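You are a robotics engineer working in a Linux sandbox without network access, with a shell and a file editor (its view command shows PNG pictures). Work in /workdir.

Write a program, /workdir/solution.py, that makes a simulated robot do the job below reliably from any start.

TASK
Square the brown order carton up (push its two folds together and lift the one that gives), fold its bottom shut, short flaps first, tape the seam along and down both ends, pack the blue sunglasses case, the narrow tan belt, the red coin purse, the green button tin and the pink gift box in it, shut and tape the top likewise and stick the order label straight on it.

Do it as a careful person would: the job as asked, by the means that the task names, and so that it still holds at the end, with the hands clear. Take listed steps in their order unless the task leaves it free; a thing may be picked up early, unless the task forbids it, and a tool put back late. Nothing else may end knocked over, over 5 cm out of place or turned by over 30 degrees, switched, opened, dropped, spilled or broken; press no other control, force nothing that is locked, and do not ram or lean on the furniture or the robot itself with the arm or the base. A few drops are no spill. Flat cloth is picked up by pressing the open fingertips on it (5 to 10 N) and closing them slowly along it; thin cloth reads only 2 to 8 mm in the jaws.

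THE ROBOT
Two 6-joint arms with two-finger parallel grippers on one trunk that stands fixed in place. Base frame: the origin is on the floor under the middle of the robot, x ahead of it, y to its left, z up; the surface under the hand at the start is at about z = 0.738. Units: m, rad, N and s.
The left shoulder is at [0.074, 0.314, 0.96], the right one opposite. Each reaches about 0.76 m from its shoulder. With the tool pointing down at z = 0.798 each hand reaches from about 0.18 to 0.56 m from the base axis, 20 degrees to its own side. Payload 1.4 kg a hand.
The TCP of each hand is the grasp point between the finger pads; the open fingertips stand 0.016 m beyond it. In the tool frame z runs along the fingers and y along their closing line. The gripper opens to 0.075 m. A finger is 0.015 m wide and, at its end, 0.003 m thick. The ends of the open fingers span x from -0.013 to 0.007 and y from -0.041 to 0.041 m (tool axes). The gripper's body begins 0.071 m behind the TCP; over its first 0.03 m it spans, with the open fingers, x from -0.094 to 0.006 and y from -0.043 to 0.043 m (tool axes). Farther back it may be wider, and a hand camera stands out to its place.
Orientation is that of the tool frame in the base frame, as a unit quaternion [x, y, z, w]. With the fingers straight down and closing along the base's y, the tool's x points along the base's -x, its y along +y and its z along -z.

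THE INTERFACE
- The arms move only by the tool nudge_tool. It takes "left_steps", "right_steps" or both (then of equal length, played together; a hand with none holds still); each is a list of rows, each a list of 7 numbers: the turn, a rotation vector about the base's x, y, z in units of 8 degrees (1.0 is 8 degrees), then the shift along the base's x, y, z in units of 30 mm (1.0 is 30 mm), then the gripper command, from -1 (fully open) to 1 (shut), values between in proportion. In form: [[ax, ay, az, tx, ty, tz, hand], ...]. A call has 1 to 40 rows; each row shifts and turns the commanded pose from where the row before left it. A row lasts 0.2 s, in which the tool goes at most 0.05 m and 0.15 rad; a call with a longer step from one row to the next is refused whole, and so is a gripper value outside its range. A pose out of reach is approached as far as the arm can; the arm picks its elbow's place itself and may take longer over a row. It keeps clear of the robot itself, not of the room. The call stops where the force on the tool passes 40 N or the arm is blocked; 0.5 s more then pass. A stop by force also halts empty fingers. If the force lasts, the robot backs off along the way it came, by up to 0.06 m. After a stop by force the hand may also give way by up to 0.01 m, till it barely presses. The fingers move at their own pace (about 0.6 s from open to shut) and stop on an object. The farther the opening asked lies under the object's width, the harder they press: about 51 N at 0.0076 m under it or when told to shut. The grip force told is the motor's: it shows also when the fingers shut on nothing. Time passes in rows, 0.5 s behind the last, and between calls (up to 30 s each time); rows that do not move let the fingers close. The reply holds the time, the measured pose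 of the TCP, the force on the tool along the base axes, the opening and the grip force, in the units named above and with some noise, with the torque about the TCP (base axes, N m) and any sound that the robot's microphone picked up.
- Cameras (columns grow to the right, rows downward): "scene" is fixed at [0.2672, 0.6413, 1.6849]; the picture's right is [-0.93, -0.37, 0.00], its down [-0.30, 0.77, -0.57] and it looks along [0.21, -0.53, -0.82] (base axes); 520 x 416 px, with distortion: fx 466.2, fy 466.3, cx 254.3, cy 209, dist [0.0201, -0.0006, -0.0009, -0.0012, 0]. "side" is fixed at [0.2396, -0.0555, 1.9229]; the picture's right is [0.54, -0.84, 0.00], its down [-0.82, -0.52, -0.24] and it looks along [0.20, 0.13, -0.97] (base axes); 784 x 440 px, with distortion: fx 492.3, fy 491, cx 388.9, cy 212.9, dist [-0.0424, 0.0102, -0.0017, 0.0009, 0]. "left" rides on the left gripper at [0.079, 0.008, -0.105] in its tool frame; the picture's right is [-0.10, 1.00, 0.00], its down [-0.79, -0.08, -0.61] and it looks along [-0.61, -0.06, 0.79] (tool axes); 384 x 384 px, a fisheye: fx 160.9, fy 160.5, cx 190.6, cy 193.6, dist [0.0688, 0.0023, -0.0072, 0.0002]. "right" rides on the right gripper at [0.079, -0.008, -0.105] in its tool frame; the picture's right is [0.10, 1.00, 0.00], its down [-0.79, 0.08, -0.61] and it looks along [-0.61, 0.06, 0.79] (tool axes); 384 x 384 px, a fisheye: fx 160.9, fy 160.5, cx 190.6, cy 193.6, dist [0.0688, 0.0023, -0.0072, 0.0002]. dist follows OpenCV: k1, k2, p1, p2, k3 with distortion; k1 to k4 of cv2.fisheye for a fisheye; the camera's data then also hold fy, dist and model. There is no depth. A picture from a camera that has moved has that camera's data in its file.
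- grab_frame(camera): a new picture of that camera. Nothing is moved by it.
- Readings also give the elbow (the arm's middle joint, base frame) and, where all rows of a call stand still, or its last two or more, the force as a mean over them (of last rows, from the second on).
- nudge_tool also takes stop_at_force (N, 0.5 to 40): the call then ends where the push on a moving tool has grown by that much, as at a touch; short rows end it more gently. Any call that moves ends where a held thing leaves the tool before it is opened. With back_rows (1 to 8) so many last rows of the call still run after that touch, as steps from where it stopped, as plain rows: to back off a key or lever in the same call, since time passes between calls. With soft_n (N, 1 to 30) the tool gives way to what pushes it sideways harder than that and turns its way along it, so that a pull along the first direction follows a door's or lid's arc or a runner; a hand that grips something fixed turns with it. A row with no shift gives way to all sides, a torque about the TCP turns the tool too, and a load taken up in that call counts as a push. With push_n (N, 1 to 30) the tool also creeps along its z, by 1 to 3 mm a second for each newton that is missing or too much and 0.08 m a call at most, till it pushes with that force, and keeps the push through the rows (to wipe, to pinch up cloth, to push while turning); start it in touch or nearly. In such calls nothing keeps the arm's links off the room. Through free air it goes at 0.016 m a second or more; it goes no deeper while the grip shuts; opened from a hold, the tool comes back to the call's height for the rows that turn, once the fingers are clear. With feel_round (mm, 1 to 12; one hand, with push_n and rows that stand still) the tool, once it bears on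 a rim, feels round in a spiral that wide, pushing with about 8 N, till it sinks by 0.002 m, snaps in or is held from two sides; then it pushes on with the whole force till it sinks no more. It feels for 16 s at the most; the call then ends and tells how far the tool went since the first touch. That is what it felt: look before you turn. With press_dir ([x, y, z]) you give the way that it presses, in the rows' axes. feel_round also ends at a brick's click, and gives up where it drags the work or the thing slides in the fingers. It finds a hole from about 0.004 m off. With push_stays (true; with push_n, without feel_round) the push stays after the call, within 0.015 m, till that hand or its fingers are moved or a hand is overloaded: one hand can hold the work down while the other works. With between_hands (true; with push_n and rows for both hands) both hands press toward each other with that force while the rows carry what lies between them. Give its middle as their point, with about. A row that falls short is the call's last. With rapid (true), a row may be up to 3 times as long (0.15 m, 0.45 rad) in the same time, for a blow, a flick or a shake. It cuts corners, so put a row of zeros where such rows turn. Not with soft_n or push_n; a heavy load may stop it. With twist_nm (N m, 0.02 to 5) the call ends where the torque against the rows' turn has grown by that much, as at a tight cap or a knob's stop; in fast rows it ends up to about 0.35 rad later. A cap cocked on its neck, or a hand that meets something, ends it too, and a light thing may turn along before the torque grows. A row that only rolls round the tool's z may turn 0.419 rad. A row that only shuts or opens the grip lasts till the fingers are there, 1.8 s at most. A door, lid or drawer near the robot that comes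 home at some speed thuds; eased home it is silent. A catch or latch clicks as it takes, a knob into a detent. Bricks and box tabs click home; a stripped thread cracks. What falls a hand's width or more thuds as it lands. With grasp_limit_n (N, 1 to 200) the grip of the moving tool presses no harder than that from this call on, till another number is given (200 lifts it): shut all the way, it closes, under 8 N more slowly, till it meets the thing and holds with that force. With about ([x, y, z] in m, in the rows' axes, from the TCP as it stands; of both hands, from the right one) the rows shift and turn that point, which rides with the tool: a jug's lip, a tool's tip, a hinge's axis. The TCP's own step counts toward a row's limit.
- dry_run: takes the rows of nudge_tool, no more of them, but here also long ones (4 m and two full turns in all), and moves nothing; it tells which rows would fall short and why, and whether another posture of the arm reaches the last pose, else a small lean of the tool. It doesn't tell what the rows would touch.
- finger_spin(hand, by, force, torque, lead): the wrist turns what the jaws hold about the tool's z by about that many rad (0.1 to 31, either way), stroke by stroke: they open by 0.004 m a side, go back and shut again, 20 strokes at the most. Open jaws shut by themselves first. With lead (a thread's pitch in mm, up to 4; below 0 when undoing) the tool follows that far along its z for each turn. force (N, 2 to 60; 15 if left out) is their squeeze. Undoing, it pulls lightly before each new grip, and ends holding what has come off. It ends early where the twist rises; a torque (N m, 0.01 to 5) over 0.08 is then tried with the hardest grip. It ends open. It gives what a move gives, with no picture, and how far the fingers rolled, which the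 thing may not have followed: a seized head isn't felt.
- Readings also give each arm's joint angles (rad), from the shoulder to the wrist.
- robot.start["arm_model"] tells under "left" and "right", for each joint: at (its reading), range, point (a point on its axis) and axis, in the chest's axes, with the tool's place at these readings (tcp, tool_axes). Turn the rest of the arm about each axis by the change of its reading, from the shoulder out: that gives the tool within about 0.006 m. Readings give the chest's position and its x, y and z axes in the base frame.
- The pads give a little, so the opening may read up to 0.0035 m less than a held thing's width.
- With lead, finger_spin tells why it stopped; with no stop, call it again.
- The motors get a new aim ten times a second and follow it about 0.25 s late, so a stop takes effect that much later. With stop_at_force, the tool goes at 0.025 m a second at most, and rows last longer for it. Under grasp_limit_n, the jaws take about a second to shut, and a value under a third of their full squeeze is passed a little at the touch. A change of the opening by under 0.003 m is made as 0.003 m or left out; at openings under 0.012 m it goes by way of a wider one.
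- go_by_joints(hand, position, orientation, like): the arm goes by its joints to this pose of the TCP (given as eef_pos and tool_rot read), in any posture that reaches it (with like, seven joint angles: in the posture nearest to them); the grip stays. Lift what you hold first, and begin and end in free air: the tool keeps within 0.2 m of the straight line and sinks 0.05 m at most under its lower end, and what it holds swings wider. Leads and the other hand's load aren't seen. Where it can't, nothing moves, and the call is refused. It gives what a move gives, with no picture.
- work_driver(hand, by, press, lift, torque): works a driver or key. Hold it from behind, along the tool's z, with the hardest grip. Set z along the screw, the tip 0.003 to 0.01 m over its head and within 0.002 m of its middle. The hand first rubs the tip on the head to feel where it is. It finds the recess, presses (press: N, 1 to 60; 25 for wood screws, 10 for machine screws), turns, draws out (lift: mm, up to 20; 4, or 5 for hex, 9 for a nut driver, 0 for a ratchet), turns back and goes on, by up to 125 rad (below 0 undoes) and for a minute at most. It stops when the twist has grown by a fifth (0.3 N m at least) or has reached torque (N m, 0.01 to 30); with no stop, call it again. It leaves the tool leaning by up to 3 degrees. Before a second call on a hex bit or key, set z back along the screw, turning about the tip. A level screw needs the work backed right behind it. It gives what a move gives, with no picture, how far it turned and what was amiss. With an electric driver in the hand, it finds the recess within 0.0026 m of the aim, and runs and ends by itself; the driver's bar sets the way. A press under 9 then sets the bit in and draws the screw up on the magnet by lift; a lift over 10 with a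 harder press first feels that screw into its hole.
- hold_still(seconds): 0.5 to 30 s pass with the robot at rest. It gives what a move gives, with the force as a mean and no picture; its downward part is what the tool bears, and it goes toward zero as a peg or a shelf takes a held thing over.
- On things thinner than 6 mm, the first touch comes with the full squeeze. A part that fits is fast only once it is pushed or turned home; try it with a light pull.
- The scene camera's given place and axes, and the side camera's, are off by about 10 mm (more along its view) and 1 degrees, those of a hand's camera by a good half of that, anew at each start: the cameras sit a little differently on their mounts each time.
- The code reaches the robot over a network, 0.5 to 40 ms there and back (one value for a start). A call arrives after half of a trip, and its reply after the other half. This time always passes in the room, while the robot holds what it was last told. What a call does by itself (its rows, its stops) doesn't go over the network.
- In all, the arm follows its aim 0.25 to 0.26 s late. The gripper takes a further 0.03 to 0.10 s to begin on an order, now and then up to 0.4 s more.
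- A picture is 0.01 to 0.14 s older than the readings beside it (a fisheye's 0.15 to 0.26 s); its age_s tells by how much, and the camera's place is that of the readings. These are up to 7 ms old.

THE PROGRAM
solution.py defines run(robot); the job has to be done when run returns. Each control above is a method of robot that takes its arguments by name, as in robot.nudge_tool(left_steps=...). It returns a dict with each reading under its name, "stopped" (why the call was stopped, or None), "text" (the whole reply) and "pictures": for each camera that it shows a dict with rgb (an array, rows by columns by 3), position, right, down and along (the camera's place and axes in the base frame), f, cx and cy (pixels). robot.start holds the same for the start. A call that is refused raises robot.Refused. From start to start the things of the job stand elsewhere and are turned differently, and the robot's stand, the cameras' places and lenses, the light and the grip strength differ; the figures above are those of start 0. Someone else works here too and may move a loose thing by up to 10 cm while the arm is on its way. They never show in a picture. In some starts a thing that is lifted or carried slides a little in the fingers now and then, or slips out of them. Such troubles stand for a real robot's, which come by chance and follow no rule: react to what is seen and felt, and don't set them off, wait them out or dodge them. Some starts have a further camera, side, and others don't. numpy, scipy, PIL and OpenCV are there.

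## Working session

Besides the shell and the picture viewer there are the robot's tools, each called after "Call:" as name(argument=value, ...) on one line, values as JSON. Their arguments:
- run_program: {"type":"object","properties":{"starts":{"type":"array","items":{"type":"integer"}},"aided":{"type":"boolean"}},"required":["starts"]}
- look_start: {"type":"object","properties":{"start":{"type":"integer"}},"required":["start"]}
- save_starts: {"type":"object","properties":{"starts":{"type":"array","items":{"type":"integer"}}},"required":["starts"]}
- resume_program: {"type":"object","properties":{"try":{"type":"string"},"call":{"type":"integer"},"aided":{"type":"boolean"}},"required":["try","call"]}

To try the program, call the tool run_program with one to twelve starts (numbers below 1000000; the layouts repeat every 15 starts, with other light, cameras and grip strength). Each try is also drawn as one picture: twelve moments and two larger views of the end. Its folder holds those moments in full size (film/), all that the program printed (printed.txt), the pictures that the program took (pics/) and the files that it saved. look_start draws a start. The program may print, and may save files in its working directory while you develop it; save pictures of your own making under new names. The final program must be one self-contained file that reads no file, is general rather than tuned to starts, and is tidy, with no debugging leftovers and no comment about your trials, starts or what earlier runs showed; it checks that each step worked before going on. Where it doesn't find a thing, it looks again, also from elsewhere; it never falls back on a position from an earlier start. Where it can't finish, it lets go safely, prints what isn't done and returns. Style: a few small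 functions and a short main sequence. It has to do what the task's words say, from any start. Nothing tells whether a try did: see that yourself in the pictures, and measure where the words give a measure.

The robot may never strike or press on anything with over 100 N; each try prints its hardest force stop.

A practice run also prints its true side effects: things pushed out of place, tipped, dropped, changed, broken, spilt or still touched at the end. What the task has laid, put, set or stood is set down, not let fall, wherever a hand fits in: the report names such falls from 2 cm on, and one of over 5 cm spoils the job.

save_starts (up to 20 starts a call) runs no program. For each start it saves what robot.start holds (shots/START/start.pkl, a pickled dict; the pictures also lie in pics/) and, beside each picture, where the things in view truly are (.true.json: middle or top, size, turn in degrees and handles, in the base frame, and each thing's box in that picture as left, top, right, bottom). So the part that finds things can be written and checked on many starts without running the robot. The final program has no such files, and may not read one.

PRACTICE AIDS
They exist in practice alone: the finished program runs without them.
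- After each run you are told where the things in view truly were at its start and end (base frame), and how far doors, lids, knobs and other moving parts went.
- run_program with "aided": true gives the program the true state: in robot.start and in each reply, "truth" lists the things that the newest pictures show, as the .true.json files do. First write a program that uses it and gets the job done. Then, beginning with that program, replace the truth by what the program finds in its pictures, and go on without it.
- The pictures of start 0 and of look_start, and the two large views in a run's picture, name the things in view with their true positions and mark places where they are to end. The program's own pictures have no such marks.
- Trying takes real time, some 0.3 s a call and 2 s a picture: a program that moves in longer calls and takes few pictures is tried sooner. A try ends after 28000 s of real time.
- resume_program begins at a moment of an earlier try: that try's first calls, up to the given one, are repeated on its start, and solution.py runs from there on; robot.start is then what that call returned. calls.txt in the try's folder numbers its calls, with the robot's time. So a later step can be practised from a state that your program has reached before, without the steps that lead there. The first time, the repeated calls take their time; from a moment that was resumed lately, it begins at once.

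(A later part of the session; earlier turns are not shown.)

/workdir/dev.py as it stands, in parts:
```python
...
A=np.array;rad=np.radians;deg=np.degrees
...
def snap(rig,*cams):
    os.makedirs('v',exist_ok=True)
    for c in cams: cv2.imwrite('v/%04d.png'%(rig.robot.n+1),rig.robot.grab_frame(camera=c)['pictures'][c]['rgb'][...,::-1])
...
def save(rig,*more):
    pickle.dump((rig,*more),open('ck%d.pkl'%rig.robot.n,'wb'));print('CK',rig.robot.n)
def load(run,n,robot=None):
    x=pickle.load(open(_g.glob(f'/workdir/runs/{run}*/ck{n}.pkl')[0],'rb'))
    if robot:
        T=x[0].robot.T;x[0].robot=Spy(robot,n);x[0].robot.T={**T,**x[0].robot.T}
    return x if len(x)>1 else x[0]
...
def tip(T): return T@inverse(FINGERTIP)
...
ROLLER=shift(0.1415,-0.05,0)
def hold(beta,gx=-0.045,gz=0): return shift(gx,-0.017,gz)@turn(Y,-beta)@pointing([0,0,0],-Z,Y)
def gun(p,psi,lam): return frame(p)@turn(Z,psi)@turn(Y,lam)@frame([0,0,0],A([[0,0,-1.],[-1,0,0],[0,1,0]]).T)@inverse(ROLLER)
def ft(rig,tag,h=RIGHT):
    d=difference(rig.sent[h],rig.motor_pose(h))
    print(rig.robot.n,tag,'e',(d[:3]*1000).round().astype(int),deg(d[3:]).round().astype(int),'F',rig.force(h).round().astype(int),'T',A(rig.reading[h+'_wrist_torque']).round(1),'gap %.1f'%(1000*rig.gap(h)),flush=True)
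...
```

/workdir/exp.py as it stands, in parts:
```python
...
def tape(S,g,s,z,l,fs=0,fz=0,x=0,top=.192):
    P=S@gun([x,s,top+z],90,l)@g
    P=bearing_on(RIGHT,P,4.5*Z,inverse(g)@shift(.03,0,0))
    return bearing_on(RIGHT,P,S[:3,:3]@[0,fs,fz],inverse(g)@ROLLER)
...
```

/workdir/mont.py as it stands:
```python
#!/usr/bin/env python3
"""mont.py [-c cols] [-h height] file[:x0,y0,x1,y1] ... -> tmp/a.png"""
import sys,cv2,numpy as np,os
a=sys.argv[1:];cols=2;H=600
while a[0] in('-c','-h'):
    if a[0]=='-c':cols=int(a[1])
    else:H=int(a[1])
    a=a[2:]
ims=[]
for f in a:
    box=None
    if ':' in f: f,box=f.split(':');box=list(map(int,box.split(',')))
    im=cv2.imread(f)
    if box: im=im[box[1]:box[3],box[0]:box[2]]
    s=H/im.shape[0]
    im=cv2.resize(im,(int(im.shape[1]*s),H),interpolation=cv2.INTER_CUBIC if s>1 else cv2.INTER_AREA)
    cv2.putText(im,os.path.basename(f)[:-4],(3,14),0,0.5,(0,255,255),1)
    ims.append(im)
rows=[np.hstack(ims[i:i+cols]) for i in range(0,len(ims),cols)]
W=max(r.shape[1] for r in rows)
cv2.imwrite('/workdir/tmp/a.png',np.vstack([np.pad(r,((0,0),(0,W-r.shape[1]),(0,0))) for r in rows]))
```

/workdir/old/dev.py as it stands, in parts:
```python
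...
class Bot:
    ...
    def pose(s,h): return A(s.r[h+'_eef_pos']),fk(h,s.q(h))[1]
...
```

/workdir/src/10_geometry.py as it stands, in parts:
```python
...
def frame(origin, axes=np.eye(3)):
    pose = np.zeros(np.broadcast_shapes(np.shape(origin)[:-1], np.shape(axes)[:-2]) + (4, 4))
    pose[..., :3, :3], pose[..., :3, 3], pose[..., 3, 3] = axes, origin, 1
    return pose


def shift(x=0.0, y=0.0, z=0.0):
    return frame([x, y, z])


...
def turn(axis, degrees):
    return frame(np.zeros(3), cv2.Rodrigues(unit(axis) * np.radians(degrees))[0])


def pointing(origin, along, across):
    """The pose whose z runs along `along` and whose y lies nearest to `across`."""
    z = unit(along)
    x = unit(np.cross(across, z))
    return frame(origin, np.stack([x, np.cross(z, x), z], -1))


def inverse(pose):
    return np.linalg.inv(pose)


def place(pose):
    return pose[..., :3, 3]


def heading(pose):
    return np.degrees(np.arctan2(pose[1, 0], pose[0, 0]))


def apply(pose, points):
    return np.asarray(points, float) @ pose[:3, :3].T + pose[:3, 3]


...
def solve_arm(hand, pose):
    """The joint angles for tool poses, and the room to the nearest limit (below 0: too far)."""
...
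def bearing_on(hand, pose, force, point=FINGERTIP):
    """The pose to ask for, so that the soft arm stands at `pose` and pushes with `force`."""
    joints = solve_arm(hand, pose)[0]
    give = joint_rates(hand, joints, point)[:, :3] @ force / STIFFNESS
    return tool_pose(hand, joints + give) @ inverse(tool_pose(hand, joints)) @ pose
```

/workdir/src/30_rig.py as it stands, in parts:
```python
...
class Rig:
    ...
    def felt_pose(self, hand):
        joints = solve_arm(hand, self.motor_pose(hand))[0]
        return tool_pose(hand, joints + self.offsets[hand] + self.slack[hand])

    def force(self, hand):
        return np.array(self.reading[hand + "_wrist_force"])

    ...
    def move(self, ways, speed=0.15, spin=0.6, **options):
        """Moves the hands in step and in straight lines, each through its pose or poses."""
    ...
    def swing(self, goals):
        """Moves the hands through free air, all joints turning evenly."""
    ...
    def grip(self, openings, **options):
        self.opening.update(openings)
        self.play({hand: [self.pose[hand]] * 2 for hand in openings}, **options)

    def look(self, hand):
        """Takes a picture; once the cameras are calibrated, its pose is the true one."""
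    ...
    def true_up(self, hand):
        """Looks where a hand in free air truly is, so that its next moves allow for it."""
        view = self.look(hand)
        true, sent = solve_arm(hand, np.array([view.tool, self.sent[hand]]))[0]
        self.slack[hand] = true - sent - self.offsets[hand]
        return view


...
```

Call:
resume_program(try="043_start4", call=189, aided=true)

```text
start 4: the program ran to its end; ended at 402 s after 15 calls; force stops 0; side effects: ord gun is still touched; picture: runs/045_start4/film.png
truly, at the start (base frame, m): brown order carton middle [0.511, 0.155, 0.741], turned -95.0 degrees; blue sunglasses case middle [0.521, 0.509, 0.76], turned -55.0 degrees; brown order carton inside top [0.467, 0.159, 0.828], turned -95.0 degrees; narrow tan belt middle [0.565, 0.595, 0.757], turned -58.0 degrees; red coin purse middle [0.47, 0.43, 0.755], turned -53.0 degrees; green button tin middle [0.617, 0.51, 0.755], turned -38.0 degrees; pink gift box middle [0.419, 0.51, 0.758], turned -64.0 degrees; order label middle [0.549, -0.458, 0.814], turned -74.0 degrees; brown order carton back bottom flap middle [0.403, -0.006, 0.751], turned to 0.0 degrees (shut 90.0, open 0.0); brown order carton right bottom flap middle [0.404, -0.041, 0.744], turned to -0.0 degrees (shut 90.0, open 0.0); brown order carton front bottom flap middle [0.418, 0.163, 0.741], turned to 0.0 degrees (shut 90.0, open 0.0); brown order carton back wall middle [0.497, -0.014, 0.751], turned to 178.0 degrees (shut 90.0, open 0.0); brown order carton left bottom flap middle [0.425, 0.198, 0.748], turned to 0.0 degrees (shut 90.0, open 0.0); brown order carton left wall middle [0.514, 0.19, 0.748], turned to 2.0 degrees (shut 90.0, open 0.0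); brown order carton back top flap middle [0.59, -0.022, 0.751], turned to 0.0 degrees (shut 90.0, open 0.0); cream picking tray middle [0.519, 0.508, 0.745], turned -58.0 degrees
truly, at the end (base frame, m): brown order carton middle [0.36, -0.051, 0.876], turned -73.0 degrees; blue sunglasses case middle [0.521, 0.509, 0.76], turned -55.0 degrees; brown order carton inside top [0.443, -0.025, 0.92], turned -73.0 degrees; narrow tan belt middle [0.565, 0.595, 0.757], turned -58.0 degrees; red coin purse middle [0.47, 0.43, 0.755], turned -53.0 degrees; green button tin middle [0.617, 0.51, 0.755], turned -38.0 degrees; pink gift box middle [0.419, 0.51, 0.758], turned -64.0 degrees; order label middle [0.549, -0.458, 0.814], turned -74.0 degrees; red tape gun middle [0.414, 0.101, 1.111], turned -55.0 degrees; brown order carton left wall middle [0.406, 0.094, 0.876], turned to 92.1 degrees (shut 90.0, open 0.0); brown order carton left top flap middle [0.407, 0.093, 0.786], turned to 1.2 degrees (shut 90.0, open 0.0); brown order carton left bottom flap middle [0.42, 0.054, 0.919], turned to 94.8 degrees (shut 90.0, open 0.0); brown order carton front bottom flap middle [0.401, -0.038, 0.926], turned to 90.4 degrees (shut 90.0, open 0.0); brown order carton back bottom flap middle [0.483, -0.006, 0.926], turned to 90.4 degrees (shut 90.0, open 0.0); brown order carton front top flap middle [0.359, -0.051, 0.782], turned to -0.7 degrees (shut 90.0, open 0.0); brown order carton right bottom flap middle [0.463, -0.098, 0.919], turned to 94.2 degrees (shut 90.0, open 0.0)
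truly, parts that move: brown order carton back bottom flap turns from 90 (shut) to 0 (open) degrees: 0 at the start, 0 to 90.4 on the way, 90.4 at the end; brown order carton right bottom flap turns from 90 (shut) to 0 (open) degrees: -0 at the start, -0 to 94.2 on the way, 94.2 at the end; brown order carton front bottom flap turns from 90 (shut) to 0 (open) degrees: 0 at the start, 0 to 90.4 on the way, 90.4 at the end; brown order carton back wall turns from 90 (shut) to 0 (open) degrees: 178 at the start, 87.9 to 178 on the way, 87.9 at the end; brown order carton left bottom flap turns from 90 (shut) to 0 (open) degrees: 0 at the start, 0 to 94.8 on the way, 94.8 at the end; brown order carton left wall turns from 90 (shut) to 0 (open) degrees: 2 at the start, 2 to 92.1 on the way, 92.1 at the end; brown order carton back top flap turns from 90 (shut) to 0 (open) degrees: 0 at the start, 0 to 0 on the way, 0 at the end; brown order carton left top flap turns from 90 (shut) to 0 (open) degrees: 1.2 at the start, 1.2 to 1.2 on the way, 1.2 at the end
!! reach left 0 7 -0.02 [ 0.491  0.237  2.933 -1.554  1.474  1.696]
[-0.034  0.208  0.147] (array([ 0.138, -0.15 ,  2.783, -0.483,  0.889, -0.296]), np.float64(0.27078947566208944))
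  # 193 ['right hand out of reach, approached as far as the arm can: row 12 (row 12: the arm would meet the other arm; short by 0.009 m and 0.035 rad)']
193 (0.14, 0.02, 55) [  3. 133.  22.] axis [-1.    0.01  0.  ] lam 50 F [-1. -6. -4.] L [ 0.  0. -1.] bbf=90 fbf=90 lbf=94 ltf=1 lw=92 [0.36, -0.051, 0.876]
  # 194 ['right hand out of reach, approached as far as the arm can: row 1 (row 1: the arm would meet the other arm; short by 0.012 m and 0.0 rad)']
194 (0.14, -0.04, 55) [  2. 133.  22.] axis [-1.    0.01  0.  ] lam 50 F [-0. -5. -4.] L [ 0.  1. -1.] bbf=90 fbf=90 lbf=94 ltf=1 lw=92 [0.36, -0.051, 0.876]
195 (0.14, -0.04, 45) [  2. 136.  21.] axis [-1.    0.01  0.01] lam 41 F [ 1.  4. -3.] L [-0. -1. -2.] bbf=90 fbf=90 lbf=94 ltf=1 lw=92 [0.36, -0.051, 0.876]
CK 196
197 (0.14, -0.04, 35) [  2. 137.  21.] axis [-1.    0.    0.01] lam 31 F [-1. -1. -6.] L [-0. -2. -1.] bbf=90 fbf=90 lbf=94 ltf=1 lw=92 [0.36, -0.051, 0.876]
198 (0.142, -0.04, 25) [  2. 139.  24.] axis [-1.    0.    0.01] lam 21 F [ 2.  3. -3.] L [ 0. -1. -0.] bbf=90 fbf=90 lbf=94 ltf=1 lw=92 [0.36, -0.051, 0.876]
200 (0.145, -0.04, 15) [  3. 142.  26.] axis [-1.    0.    0.01] lam 11 F [ 2.  3. -3.] L [ 0. -0. -1.] bbf=90 fbf=90 lbf=94 ltf=1 lw=92 [0.36, -0.051, 0.876]
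201 (0.148, -0.04, 5) [  3. 148.  29.] axis [-1.   -0.    0.01] lam 0 F [ 1.  2. -4.] L [ 1. -0. -1.] bbf=90 fbf=90 lbf=94 ltf=1 lw=92 [0.36, -0.051, 0.876]
  # 203 ['heard: snap']
203 (0.18, -0.04, 5) [  4. 179.  32.] axis [-1.   -0.01 -0.  ] lam 0 F [-1. -2. -6.] L [-1. -1. -0.] bbf=90 fbf=90 lbf=94 ltf=1 lw=92 [0.36, -0.051, 0.876]
```

```bash
cd /workdir && python3 mont.py -c 2 -h 500 runs/045_start4/v/*.png
```

```text
(no output)
```

View /workdir/tmp/a.png

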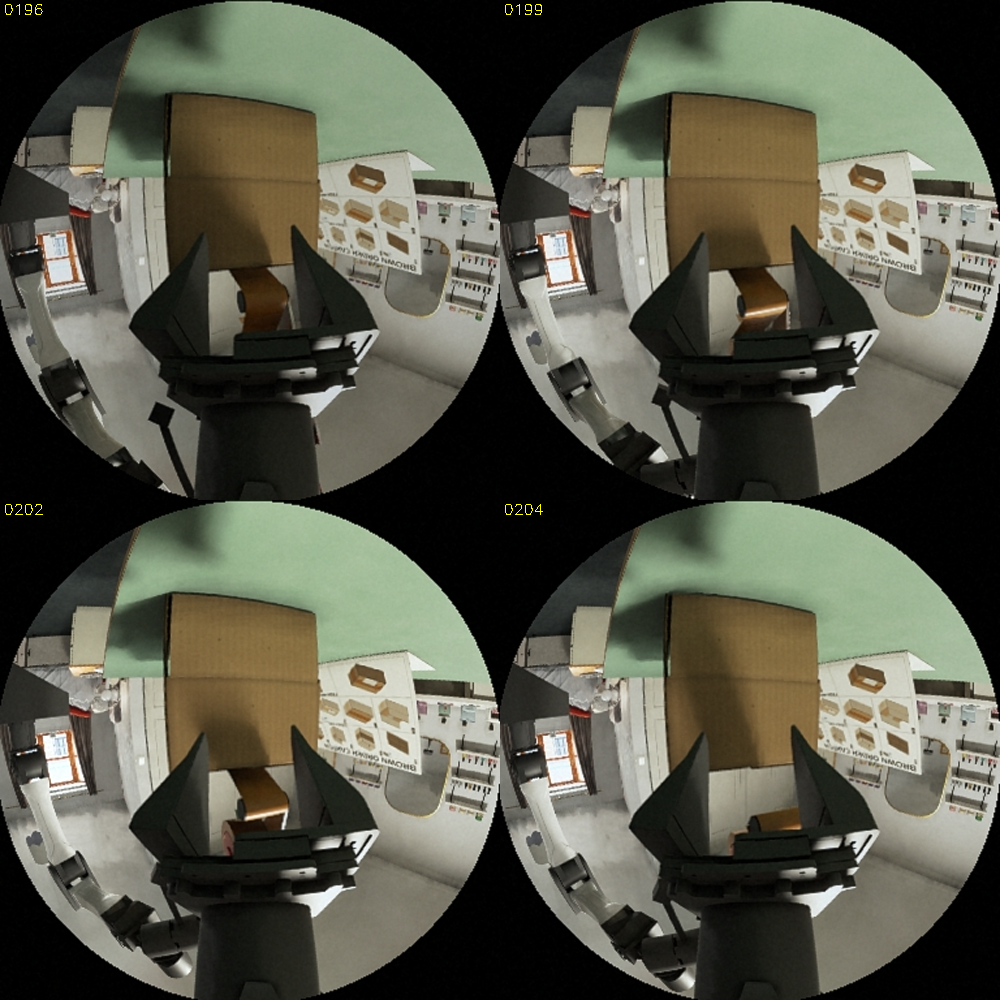

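```bash
cd /workdir && cat > solution.py <<'E'
import sys; sys.path.insert(0,'/workdir')
from exp import *
def r2(rig,S,g,tag,top=.192):
    F=inverse(S)@rig.felt_pose(RIGHT)@inverse(g)@ROLLER
    print(rig.robot.n,tag,((place(F)-[0,0,top])*1000).round(),'lam %.0f'%deg(np.arctan2(-F[1,0],-F[2,0])),'F',rig.force(RIGHT).round(),rig.robot.now.get('brown order carton',{}).get('centre'))
def run(robot):
    rig,S,g=load('043',189,robot)
    rig.move({RIGHT:tape(S,g,.04,.02,25),LEFT:shift(0,.04,.02)@rig.pose[LEFT]},.04)
    rig.move({LEFT:shift(0.03,.15,0)@rig.pose[LEFT]},.1)
    S=shift(.443,-.025,.739)@turn(Z,17);rig.swing({LEFT:pointing([.2,.5,.95],-Z,Y)});snap(rig,'scene')
    g=shift(.009)@g
    for a in ((.11,.02,20),(.112,.012,20,0,-2),(.112,.012,20,0,-4),(.112,.012,20,0,-6),(.112,.012,20,0,-8),(.112,.012,20,0,-10),(.112,.018,20),(.15,.018,20),(.15,-.01,20),(.15,-.025,20),(.15,-.04,20),(.143,-.04,20),(.136,-.04,20),(.129,-.04,20),(.12,-.04,20),(.13,-.04,0),(.15,-.04,0),(.17,-.04,0),(.19,-.04,0)):
        rig.move({RIGHT:tape(S,g,*a)},.06);r2(rig,S,g,a)
        if a in((.15,.018,20),(.15,-.04,20),(.12,-.04,20),(.19,-.04,0)):snap(rig,'scene')
E
```

```text
(no output)
```

Call:
resume_program(try="043_start4", call=189, aided=true)

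```text
start 4: the program ran to its end; ended at 411 s after 27 calls; force stops 0; side effects: ord gun is still touched; picture: runs/046_start4/film.png
truly, at the start (base frame, m): brown order carton middle [0.511, 0.155, 0.741], turned -95.0 degrees; blue sunglasses case middle [0.521, 0.509, 0.76], turned -55.0 degrees; brown order carton inside top [0.467, 0.159, 0.828], turned -95.0 degrees; narrow tan belt middle [0.565, 0.595, 0.757], turned -58.0 degrees; red coin purse middle [0.47, 0.43, 0.755], turned -53.0 degrees; green button tin middle [0.617, 0.51, 0.755], turned -38.0 degrees; pink gift box middle [0.419, 0.51, 0.758], turned -64.0 degrees; order label middle [0.549, -0.458, 0.814], turned -74.0 degrees; brown order carton back bottom flap middle [0.403, -0.006, 0.751], turned to 0.0 degrees (shut 90.0, open 0.0); brown order carton right bottom flap middle [0.404, -0.041, 0.744], turned to -0.0 degrees (shut 90.0, open 0.0); brown order carton front bottom flap middle [0.418, 0.163, 0.741], turned to 0.0 degrees (shut 90.0, open 0.0); brown order carton back wall middle [0.497, -0.014, 0.751], turned to 178.0 degrees (shut 90.0, open 0.0); brown order carton left bottom flap middle [0.425, 0.198, 0.748], turned to 0.0 degrees (shut 90.0, open 0.0); brown order carton left wall middle [0.514, 0.19, 0.748], turned to 2.0 degrees (shut 90.0, open 0.0); brown order carton back top flap middle [0.59, -0.022, 0.751], turned to 0.0 degrees (shut 90.0, open 0.0); cream picking tray middle [0.519, 0.508, 0.745], turned -58.0 degrees
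truly, at the end (base frame, m): brown order carton middle [0.364, -0.074, 0.876], turned -74.0 degrees; blue sunglasses case middle [0.521, 0.509, 0.76], turned -55.0 degrees; brown order carton inside top [0.447, -0.05, 0.92], turned -74.0 degrees; narrow tan belt middle [0.565, 0.595, 0.757], turned -58.0 degrees; red coin purse middle [0.47, 0.43, 0.755], turned -53.0 degrees; green button tin middle [0.617, 0.51, 0.755], turned -38.0 degrees; pink gift box middle [0.419, 0.51, 0.758], turned -64.0 degrees; order label middle [0.549, -0.458, 0.814], turned -74.0 degrees; red tape gun middle [0.412, 0.115, 1.029], turned 20.0 degrees; brown order carton left bottom flap middle [0.426, 0.029, 0.919], turned to 94.8 degrees (shut 90.0, open 0.0); brown order carton left wall middle [0.412, 0.07, 0.876], turned to 92.1 degrees (shut 90.0, open 0.0); brown order carton back bottom flap middle [0.488, -0.031, 0.926], turned to 90.4 degrees (shut 90.0, open 0.0); brown order carton front bottom flap middle [0.406, -0.062, 0.926], turned to 90.4 degrees (shut 90.0, open 0.0); brown order carton left top flap middle [0.413, 0.069, 0.786], turned to 1.2 degrees (shut 90.0, open 0.0); brown order carton right bottom flap middle [0.467, -0.123, 0.919], turned to 94.2 degrees (shut 90.0, open 0.0); brown order carton front top flap middle [0.365, -0.074, 0.782], turned to 0.8 degrees (shut 90.0, open 0.0)
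truly, parts that move: brown order carton back bottom flap turns from 90 (shut) to 0 (open) degrees: 0 at the start, 0 to 90.4 on the way, 90.4 at the end; brown order carton right bottom flap turns from 90 (shut) to 0 (open) degrees: -0 at the start, -0 to 94.2 on the way, 94.2 at the end; brown order carton front bottom flap turns from 90 (shut) to 0 (open) degrees: 0 at the start, 0 to 90.4 on the way, 90.4 at the end; brown order carton back wall turns from 90 (shut) to 0 (open) degrees: 178 at the start, 87.9 to 178 on the way, 87.9 at the end; brown order carton left bottom flap turns from 90 (shut) to 0 (open) degrees: 0 at the start, 0 to 94.8 on the way, 94.8 at the end; brown order carton left wall turns from 90 (shut) to 0 (open) degrees: 2 at the start, 2 to 92.1 on the way, 92.1 at the end; brown order carton back top flap turns from 90 (shut) to 0 (open) degrees: 0 at the start, 0 to 0 on the way, 0 at the end; brown order carton left top flap turns from 90 (shut) to 0 (open) degrees: 1.2 at the start, 1.2 to 1.2 on the way, 1.2 at the end
!! reach left 0 7 -0.02 [ 0.491  0.237  2.933 -1.554  1.474  1.696]
194 (0.11, 0.02, 20) [  4. 113.  20.] lam 20 F [ 1.  3. -4.] [0.36, -0.051, 0.876]
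195 (0.112, 0.012, 20, 0, -2) [  6. 116.  15.] lam 19 F [ 0.  1. -0.] [0.36, -0.051, 0.876]
  # 196 ['heard: rip']
196 (0.112, 0.012, 20, 0, -4) [  6. 116.  14.] lam 19 F [1. 1. 2.] [0.36, -0.051, 0.876]
197 (0.112, 0.012, 20, 0, -6) [  5. 116.  14.] lam 19 F [0. 1. 2.] [0.359, -0.051, 0.876]
198 (0.112, 0.012, 20, 0, -8) [  5. 116.  13.] lam 19 F [-0. -1.  3.] [0.358, -0.051, 0.876]
199 (0.112, 0.012, 20, 0, -10) [  5. 117.  12.] lam 19 F [ 0. -0.  6.] [0.358, -0.051, 0.876]
200 (0.112, 0.018, 20) [  6. 116.  20.] lam 19 F [-1. -1. -5.] [0.358, -0.051, 0.876]
201 (0.15, 0.018, 20) [  5. 154.  21.] lam 19 F [-2. -4. -5.] [0.358, -0.051, 0.876]
203 (0.15, -0.01, 20) [  4. 153.  -7.] lam 20 F [ 0.  1. -3.] [0.358, -0.051, 0.876]
204 (0.15, -0.025, 20) [  4. 153. -21.] lam 20 F [-0.  0. -3.] [0.358, -0.051, 0.876]
205 (0.15, -0.04, 20) [  4. 153. -37.] lam 20 F [ 0. -2. -4.] [0.358, -0.051, 0.876]
207 (0.143, -0.04, 20) [  4. 150. -39.] lam 20 F [ 1.  4. -4.] [0.358, -0.052, 0.876]
208 (0.136, -0.04, 20) [  4. 142. -39.] lam 19 F [ 1.  4. -4.] [0.36, -0.059, 0.876]
209 (0.129, -0.04, 20) [  4. 135. -39.] lam 19 F [ 0.  2. -4.] [0.362, -0.066, 0.876]
210 (0.12, -0.04, 20) [  3. 127. -39.] lam 19 F [ 2.  3. -4.] [0.364, -0.073, 0.876]
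212 (0.13, -0.04, 0) [  9. 144. -29.] lam -2 F [ 1.  3. -2.] [0.364, -0.074, 0.876]
213 (0.15, -0.04, 0) [  5. 159. -35.] lam -1 F [-1. -3. -5.] [0.364, -0.074, 0.876]
214 (0.17, -0.04, 0) [  5. 178. -35.] lam -1 F [-2. -3. -5.] [0.364, -0.074, 0.876]
  # 215 ['heard: snap']
215 (0.19, -0.04, 0) [  6. 196. -35.] lam -1 F [-2. -3. -6.] [0.364, -0.074, 0.876]
```

```bash
cd /workdir && python3 mont.py -c 3 -h 400 $(for f in runs/046_start4/v/*.png; do echo $f:230,120,400,290; done)
```

```text
(no output)
```

View /workdir/tmp/a.png

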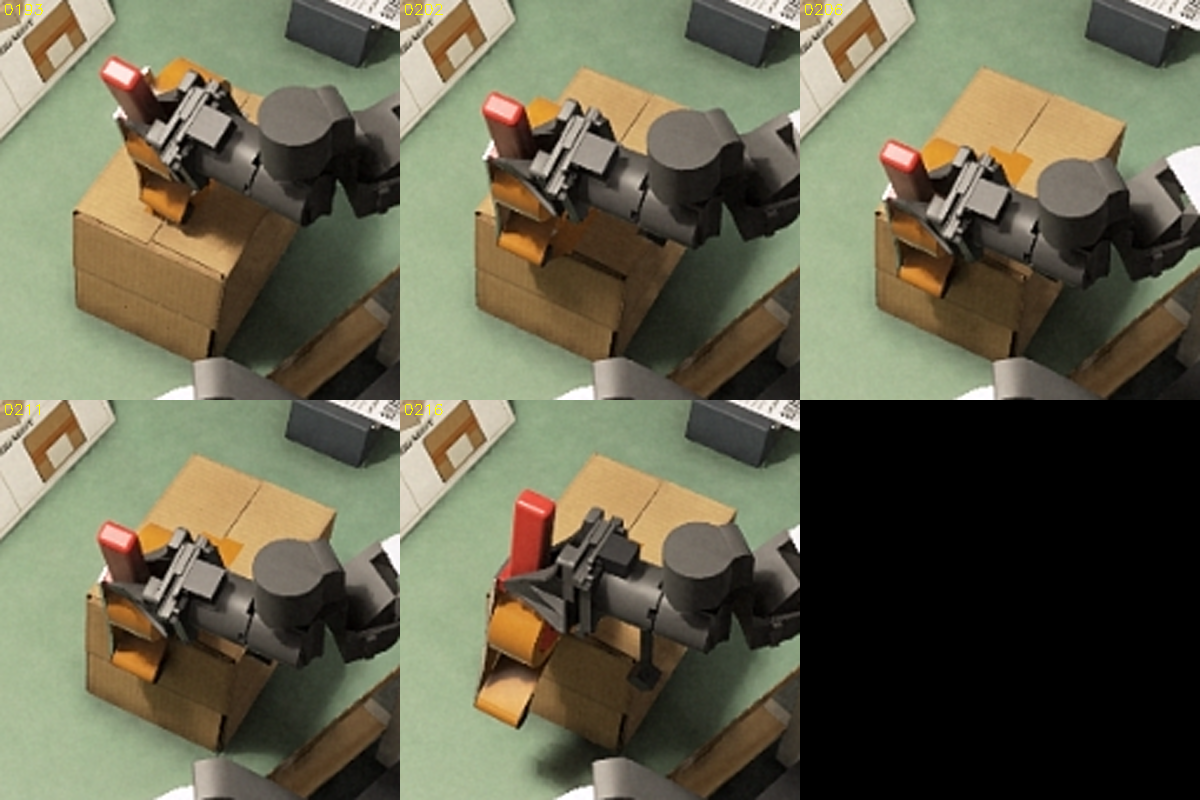

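```bash
cd /workdir && cat > tmp/t.py <<'E'
import sys; sys.path.insert(0,'/workdir')
from exp import *
path=[(-.155,-.055,5),(-.136,-.055,5),(-.136,.012,5),(0,.012,20),(.136,.012,50),(.136,-.055,52),(.16,-.055,30)]
G=A([gun([0,s,top+z],90,l) for top in(.192,.11) for s,z,l in path])
xs=np.arange(.36,.53,.04);ys=np.arange(-.1,.16,.05)
for rev in (0,180):
  for b in (-20,0,20,35,50):
    g=hold(b,-.04,-.006)@turn(Z,rev)
    for hd in (135,150,165,180,195,210):
        M=A([[solve_arm(RIGHT,shift(x,y,.74)@turn(Z,hd-90)@G@g)[1].min() for y in ys] for x in xs])
        if (M>.08).sum()>1:print(rev,b,hd,' | '.join(''.join('%d'%min(9,m*20) if m>.05 else '.' for m in r) for r in M))
E
python3 tmp/t.py; python3 mont.py -c 2 -h 440 shots/4/pics/000_side.png runs/046_start4/v/0216.png
```

```text
180 -20 135 ...... | ...... | ...... | .....2 | ....24
180 0 135 136899 | 136899 | 146999 | 246999 | 257997
180 0 150 ..2479 | ..2469 | ..2479 | ..2479 | ..355.
180 0 165 ....25 | ....25 | ....24 | ...1.. | ......
180 20 135 88883. | 99994. | 99994. | 99993. | 9974..
180 20 150 799999 | 699998 | 69995. | 343... | ......
180 20 165 .47993 | .374.. | ...... | ...... | ......
180 35 135 773... | 887... | 997... | 11.... | ......
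180 35 150 89994. | 6641.. | ...... | ...... | ......
180 35 165 22.... | ...... | ...... | ...... | ......
```

View /workdir/tmp/a.png

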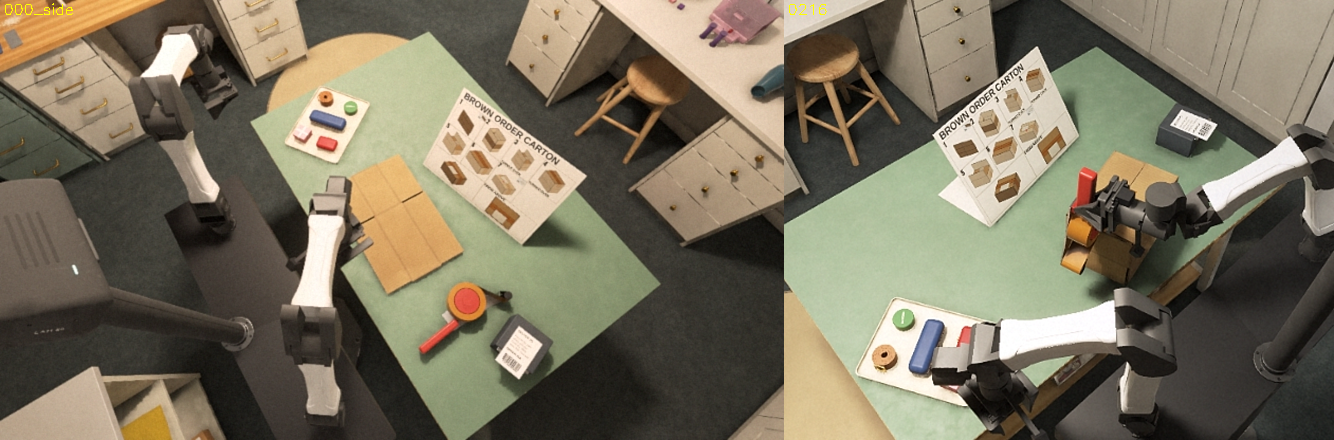

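```bash
cd /workdir && cat > tmp/lay.py <<'E'
import sys; sys.path.insert(0,'/workdir')
from exp import *
import json,glob
def truth(s):
    T={}
    for f in glob.glob(f'/workdir/shots/{s}/pics/*.true.json'):
        j=json.load(open(f))
        for t in (j if isinstance(j,list) else j.get('things',j.get('truth'))):T[t['name'].replace('brown order carton ','')]=t
    return T
def layout(i):
    T={}
    for s in range(i+45,-1,-15):
        if s<55:T.update(truth(s))
    return T
E
cat > tmp/t.py <<'E'
from lay import *
for i in range(15):
    T=layout(i);l=T['order label'];g=T.get('red tape gun',{});t=T['back wall']
    C=frame(t['pivot'])@turn(Z,deg(np.arctan2(-t['axis'][1],-t['axis'][0])))@shift(0,.205,0)
    L=frame(l['centre'])@turn(Z,l['yaw']+90)
    res=[]
    for yaw in(-90,-60,-30,0,30,60,90):
        ok=[t for t in range(0,70,5) if max(solve_arm(RIGHT,A([L@shift(-.047-d)@turn(Z,yaw)@turn(Y,t)@pointing([0,0,0],X,Z*s)@shift(0,0,-.01) for d in(0,.09)]))[1].min() for s in(1,-1))>.05]
        res.append(ok[0] if ok else None)
    print(i,'flat',place(C)[:2],round(heading(C)),'gun',g.get('centre',[0,0])[:2],g.get('yaw'),'label',l['centre'][:2],l['yaw']+90,res,'tray',T['cream picking tray']['centre'][:2])
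print(l)
E
cd tmp && python3 t.py
```

```text
0 flat [ 0.499 -0.046] 19 gun [0.503, -0.347] -3.0 label [0.49, -0.502] -11.0 [10, 10, 25, 20, 5, 15, 65] tray [0.592, 0.387]Traceback (most recent call last):
  File "/workdir/tmp/t.py", line 10, in <module>
    print(i,'flat',place(C)[:2],round(heading(C)),'gun',g.get('centre',[0,0])[:2],g.get('yaw'),'label',l['centre'][:2],l['yaw']+90,res,'tray',T['cream picking tray']['centre'][:2])
                                                                                                                                              ~^^^^^^^^^^^^^^^^^^^^^^
KeyError: 'cream picking tray'
```

```bash
cd /workdir/tmp && sed -i "s/T\['cream picking tray'\]\['centre'\]\[:2\]/[(k.split()[0],T[k]['centre'][:2]) for k in T if 'tray' in k]/" t.py && python3 t.py
```

```text
0 flat [ 0.499 -0.046] 19 gun [0.503, -0.347] -3.0 label [0.49, -0.502] -11.0 [10, 10, 25, 20, 5, 15, 65] tray [('cream', [0.592, 0.387])]
1 flat [ 0.412 -0.082] -32 gun [0.382, -0.452] -12.0 label [0.454, -0.646] 16.0 [15, 15, 5, 10, None, None, None] tray []
2 flat [0.41  0.034] 10 gun [0, 0] None label [0.429, -0.47] -7.0 [10, 15, 45, 20, 5, 20, 50] tray [('cream', [0.456, 0.43])]
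3 flat [ 0.463 -0.066] -9 gun [0.438, -0.396] -6.0 label [0.363, -0.558] -27.0 [10, 10, 45, 35, 5, 15, 45] tray [('cream', [0.557, 0.335])]
4 flat [0.503 0.071] -5 gun [0.488, -0.281] 3.0 label [0.549, -0.458] 16.0 [5, 20, 20, 5, 15, None, None] tray [('cream', [0.519, 0.508])]
5 flat [ 0.431 -0.001] 12 gun [0, 0] None label [0.483, -0.529] -12.0 [10, 10, 25, 20, 5, 20, None] tray [('cream', [0.46, 0.407])]
6 flat [0.462 0.161] 26 gun [0.505, -0.184] 6.0 label [0.55, -0.355] 38.0 [10, 25, 15, 5, 30, None, None] tray [('cream', [0.501, 0.587])]
7 flat [ 0.474 -0.024] -19 gun [0.48, -0.32] -6.0 label [0.553, -0.482] -30.0 [None, 10, 10, 20, 20, 5, 35] tray [('cream', [0.617, 0.438])]
8 flat [0.438 0.065] 6 gun [0, 0] None label [0.481, -0.439] -24.0 [40, 5, 10, 35, 25, 5, 25] tray []
9 flat [ 0.369 -0.03 ] 32 gun [0, 0] None label [0.259, -0.583] 9.0 [40, 30, 10, 20, 45, 55, 60] tray []
10 flat [0.476 0.068] 31 gun [0.421, -0.249] 1.0 label [0.477, -0.394] -8.0 [25, 5, 20, 40, 10, 5, 40] tray [('cream', [0.42, 0.553])]
11 flat [0.516 0.054] 20 gun [0, 0] None label [0.613, -0.443] 35.0 [5, 15, 5, 0, None, None, None] tray [('cream', [0.592, 0.465])]
12 flat [0.389 0.063] -5 gun [0.389, -0.263] -5.0 label [0.39, -0.424] -5.0 [5, 10, 55, 40, 5, 10, 35] tray [('cream', [0.454, 0.457])]
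13 flat [0.525 0.037] -2 gun [0.541, -0.288] -2.0 label [0.55, -0.449] -2.0 [15, 10, 25, 20, 5, 20, None] tray []
14 flat [ 0.43  -0.083] -23 gun [0.457, -0.401] -7.0 label [0.471, -0.57] 4.0 [10, 20, 20, 5, 20, None, None] tray [('cream', [0.504, 0.278])]
{'name': 'order label', 'centre': [0.471, -0.57, 0.817], 'size': [0.076, 0.114, 0.0], 'yaw': -86.0, 'tilt': 0, 'foot_top_z': [0.816, 0.818]}
```

```bash
cd /workdir && cat >> exp.py <<'E'
def lab(L,t,d=0,z=0,s=1,yaw=0): return L@shift(-.057+.014-d,0,z)@turn(Z,yaw)@turn(Y,t)@pointing([0,0,0],X,Z*s)@inverse(FINGERTIP)
E
cat > solution.py <<'E'
import sys; sys.path.insert(0,'/workdir')
from exp import *
def run(robot):
    rig=load('008',25,robot);l=rig.robot.T['order label'];print(l)
    L=frame(l['centre'])@turn(Z,l['yaw']+90)
    s=max((1,-1),key=lambda s:solve_arm(RIGHT,lab(L,20,0,0,s))[1]);print(s)
    def rep(tag):
        ft(rig,tag);print(rig.robot.now.get('order label'))
    rig.opening[RIGHT]=.03
    rig.swing({RIGHT:lab(L,20,.04,.08,s)});rig.move({RIGHT:lab(L,20,.035,0,s)});rig.true_up(RIGHT)
    rig.move({RIGHT:lab(L,20,0,0,s)},.05);rig.look(RIGHT);save(rig,L,s)
    rig.grip({RIGHT:0});rep('shut');rig.look(RIGHT)
    for d in (.03,.07,.11):
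        rig.move({RIGHT:lab(L,20,d,0.002,s)},.04);rep(d)
        if d!=.07:rig.look(RIGHT)
    rig.move({RIGHT:lab(L,30,.11,0.1,s)},.08);rep('up');rig.look(RIGHT);save(rig,L,s)
E
```

```text
(no output)
```

Call:
resume_program(try="008_start4", call=25, aided=true)

```text
start 4: the program ran to its end; ended at 43 s after 14 calls; force stops 0; side effects: ord label is still touched; picture: runs/047_start4/film.png
truly, at the start (base frame, m): brown order carton middle [0.511, 0.155, 0.741], turned -95.0 degrees; blue sunglasses case middle [0.521, 0.509, 0.76], turned -55.0 degrees; brown order carton inside top [0.467, 0.159, 0.828], turned -95.0 degrees; narrow tan belt middle [0.565, 0.595, 0.757], turned -58.0 degrees; red coin purse middle [0.47, 0.43, 0.755], turned -53.0 degrees; green button tin middle [0.617, 0.51, 0.755], turned -38.0 degrees; pink gift box middle [0.419, 0.51, 0.758], turned -64.0 degrees; order label middle [0.549, -0.458, 0.814], turned -74.0 degrees; brown order carton back bottom flap middle [0.403, -0.006, 0.751], turned to 0.0 degrees (shut 90.0, open 0.0); brown order carton right bottom flap middle [0.404, -0.041, 0.744], turned to -0.0 degrees (shut 90.0, open 0.0); brown order carton front bottom flap middle [0.418, 0.163, 0.741], turned to 0.0 degrees (shut 90.0, open 0.0); brown order carton back wall middle [0.497, -0.014, 0.751], turned to 178.0 degrees (shut 90.0, open 0.0); brown order carton left bottom flap middle [0.425, 0.198, 0.748], turned to 0.0 degrees (shut 90.0, open 0.0); brown order carton left wall middle [0.514, 0.19, 0.748], turned to 2.0 degrees (shut 90.0, open 0.0); brown order carton back top flap middle [0.59, -0.022, 0.751], turned to 0.0 degrees (shut 90.0, open 0.0); cream picking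 tray middle [0.519, 0.508, 0.745], turned -58.0 degrees
truly, at the end (base frame, m): blue sunglasses case middle [0.521, 0.509, 0.76], turned -55.0 degrees; brown order carton inside top [0.467, 0.159, 0.828], turned -95.0 degrees; narrow tan belt middle [0.565, 0.595, 0.757], turned -58.0 degrees; red coin purse middle [0.47, 0.43, 0.755], turned -53.0 degrees; green button tin middle [0.617, 0.51, 0.755], turned -38.0 degrees; pink gift box middle [0.419, 0.51, 0.758], turned -64.0 degrees; order label middle [0.431, -0.491, 0.884], turned -75.0 degrees; label feeder middle [0.574, -0.451, 0.777], turned -74.0 degrees; brown order carton left bottom flap middle [0.425, 0.198, 0.748], turned to 0.0 degrees (shut 90.0, open 0.0); brown order carton front bottom flap middle [0.418, 0.163, 0.741], turned to 0.0 degrees (shut 90.0, open 0.0); brown order carton left wall middle [0.514, 0.19, 0.748], turned to 2.0 degrees (shut 90.0, open 0.0); red tape gun middle [0.488, -0.281, 0.768], turned 3.0 degrees; brown order carton left top flap middle [0.604, 0.183, 0.748], turned to 0.0 degrees (shut 90.0, open 0.0); brown order carton back bottom flap middle [0.403, -0.006, 0.751], turned to 0.0 degrees (shut 90.0, open 0.0); brown order carton front top flap middle [0.605, 0.147, 0.741], turned to 0.0 degrees (shut 90.0, open 0.0); brown order carton back wall middle [0.497, -0.014, 0.751], turned to 178.0 degrees (shut 90.0, open 0.0)
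truly, parts that move: brown order carton back bottom flap turns from 90 (shut) to 0 (open) degrees: 0 at the start, 0 to 0 on the way, 0 at the end; brown order carton right bottom flap turns from 90 (shut) to 0 (open) degrees: -0 at the start, -0 to -0 on the way, -0 at the end; brown order carton front bottom flap turns from 90 (shut) to 0 (open) degrees: 0 at the start, 0 to 0 on the way, 0 at the end; brown order carton back wall turns from 90 (shut) to 0 (open) degrees: 178 at the start, 178 to 178 on the way, 178 at the end; brown order carton left bottom flap turns from 90 (shut) to 0 (open) degrees: 0 at the start, 0 to 0 on the way, 0 at the end; brown order carton left wall turns from 90 (shut) to 0 (open) degrees: 2 at the start, 2 to 2 on the way, 2 at the end; brown order carton back top flap turns from 90 (shut) to 0 (open) degrees: 0 at the start, 0 to 0 on the way, 0 at the end; brown order carton left top flap turns from 90 (shut) to 0 (open) degrees: 0 at the start, 0 to 0 on the way, 0 at the end
{'name': 'order label', 'centre': [0.549, -0.458, 0.814], 'size': [0.076, 0.114, 0.0], 'yaw': -74.0, 'tilt': 0, 'foot_top_z': [0.814, 0.815]}
1
CK 30
31 shut e [1 2 7] [ 1 -1  1] F [-2 -1  4] T [ 0.1 -0.   0. ] gap 0.1
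{'name': 'order label', 'centre': [0.55, -0.458, 0.82], 'size': [0.076, 0.114, 0.0], 'yaw': -74.0, 'tilt': 0, 'foot_top_z': [0.814, 0.827]}
33 0.03 e [ 0  1 -1] [0 0 0] F [1 0 0] T [ 0. -0. -0.] gap 0.1
{'name': 'order label', 'centre': [0.517, -0.466, 0.824], 'size': [0.076, 0.114, 0.0], 'yaw': -75.0, 'tilt': 31, 'foot_top_z': [0.805, 0.843]}
35 0.07 e [ 1 -1 -1] [0 0 0] F [ 3  0 -2] T [-0. -0. -0.] gap 0.1
{'name': 'order label', 'centre': [0.483, -0.478, 0.812], 'size': [0.076, 0.114, 0.0], 'yaw': -75.0, 'tilt': 7, 'foot_top_z': [0.804, 0.821]}
36 0.11 e [ 1 -1 -1] [0 0 0] F [ 0  0 -2] T [-0.  0. -0.] gap 0.1
{'name': 'order label', 'centre': [0.438, -0.491, 0.79], 'size': [0.076, 0.114, 0.0], 'yaw': -75.0, 'tilt': 33, 'foot_top_z': [0.762, 0.819]}
38 up e [0 1 0] [1 0 0] F [ 0  0 -1] T [ 0. -0.  0.] gap 0.1
{'name': 'order label', 'centre': [0.431, -0.491, 0.884], 'size': [0.076, 0.114, 0.0], 'yaw': -75.0, 'tilt': 42, 'foot_top_z': [0.848, 0.92]}
CK 39
```

```bash
cd /workdir && python3 mont.py -c 3 -h 480 runs/047_start4/v/*.png
```

```text
(no output)
```

View /workdir/tmp/a.png

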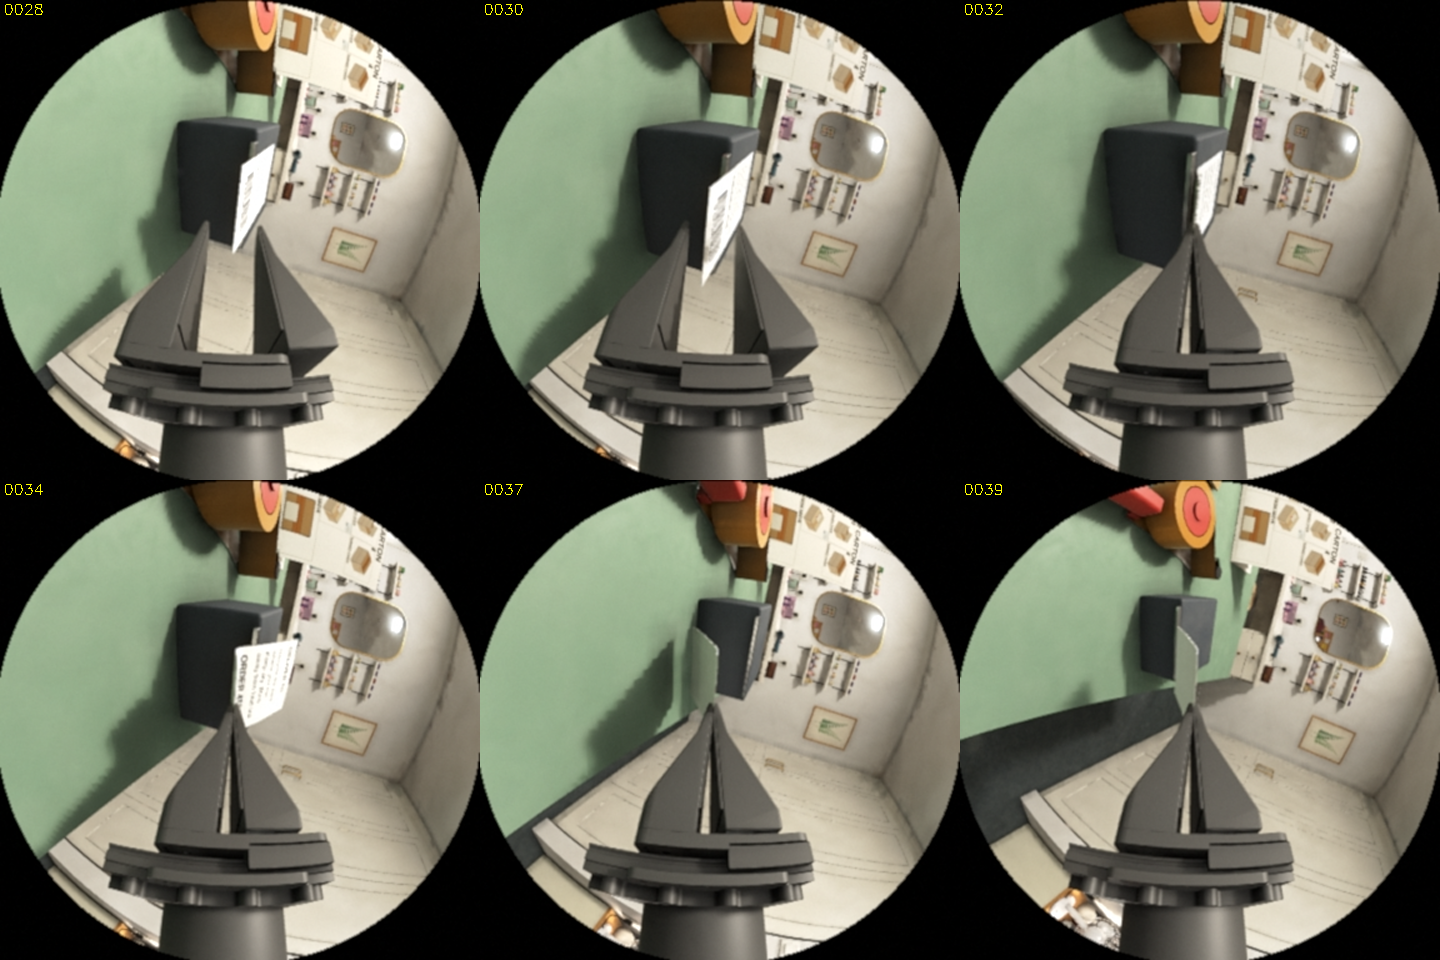

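```bash
cd /workdir && cat > solution.py <<'E'
import sys; sys.path.insert(0,'/workdir')
from exp import *
def run(robot):
    rig,L,s=load('047',39,robot)
    def rep(tag):
        ft(rig,tag);t=rig.robot.now.get('order label');print(t and (t['centre'],t['yaw'],t['tilt'],t['foot_top_z']))
    L=shift(.48,-.03,.753)@turn(Z,30)
    rig.move({RIGHT:lab(L,35,0,.16,s)});
    rig.opening[LEFT]=0
    pr=lambda x,z,f:bearing_on(LEFT,tip(frame(apply(L,[x,0,z]))@turn(Z,-40)@turn(Y,-25)@pointing([0,0,0],-Z,Y)),-f*Z)
    rig.swing({LEFT:pr(0,.15,0)@shift(0,0.05,-.02)})
    for d,z in ((-.015,.08),(-.005,.06),(0,.04),(0,.02),(0,.006)):
        rig.move({RIGHT:lab(L,35,d,z,s)},.05);rep(z)
    rig.look(LEFT);save(rig,L,s)
    rig.grip({RIGHT:.008});rep('open')
    for d in (.015,.04):
        rig.move({RIGHT:lab(L,35,d,.008,s)},.03);rep(d)
    rig.move({RIGHT:lab(L,35,.06,.05,s)},.05);rep('up');rig.look(LEFT)
    rig.move({LEFT:[pr(0,.02,0),pr(0,0,6)]},.08);rep('press');rig.move({LEFT:pr(0,.06,0)});rig.look(LEFT);rep('end')
E
```

```text
(no output)
```

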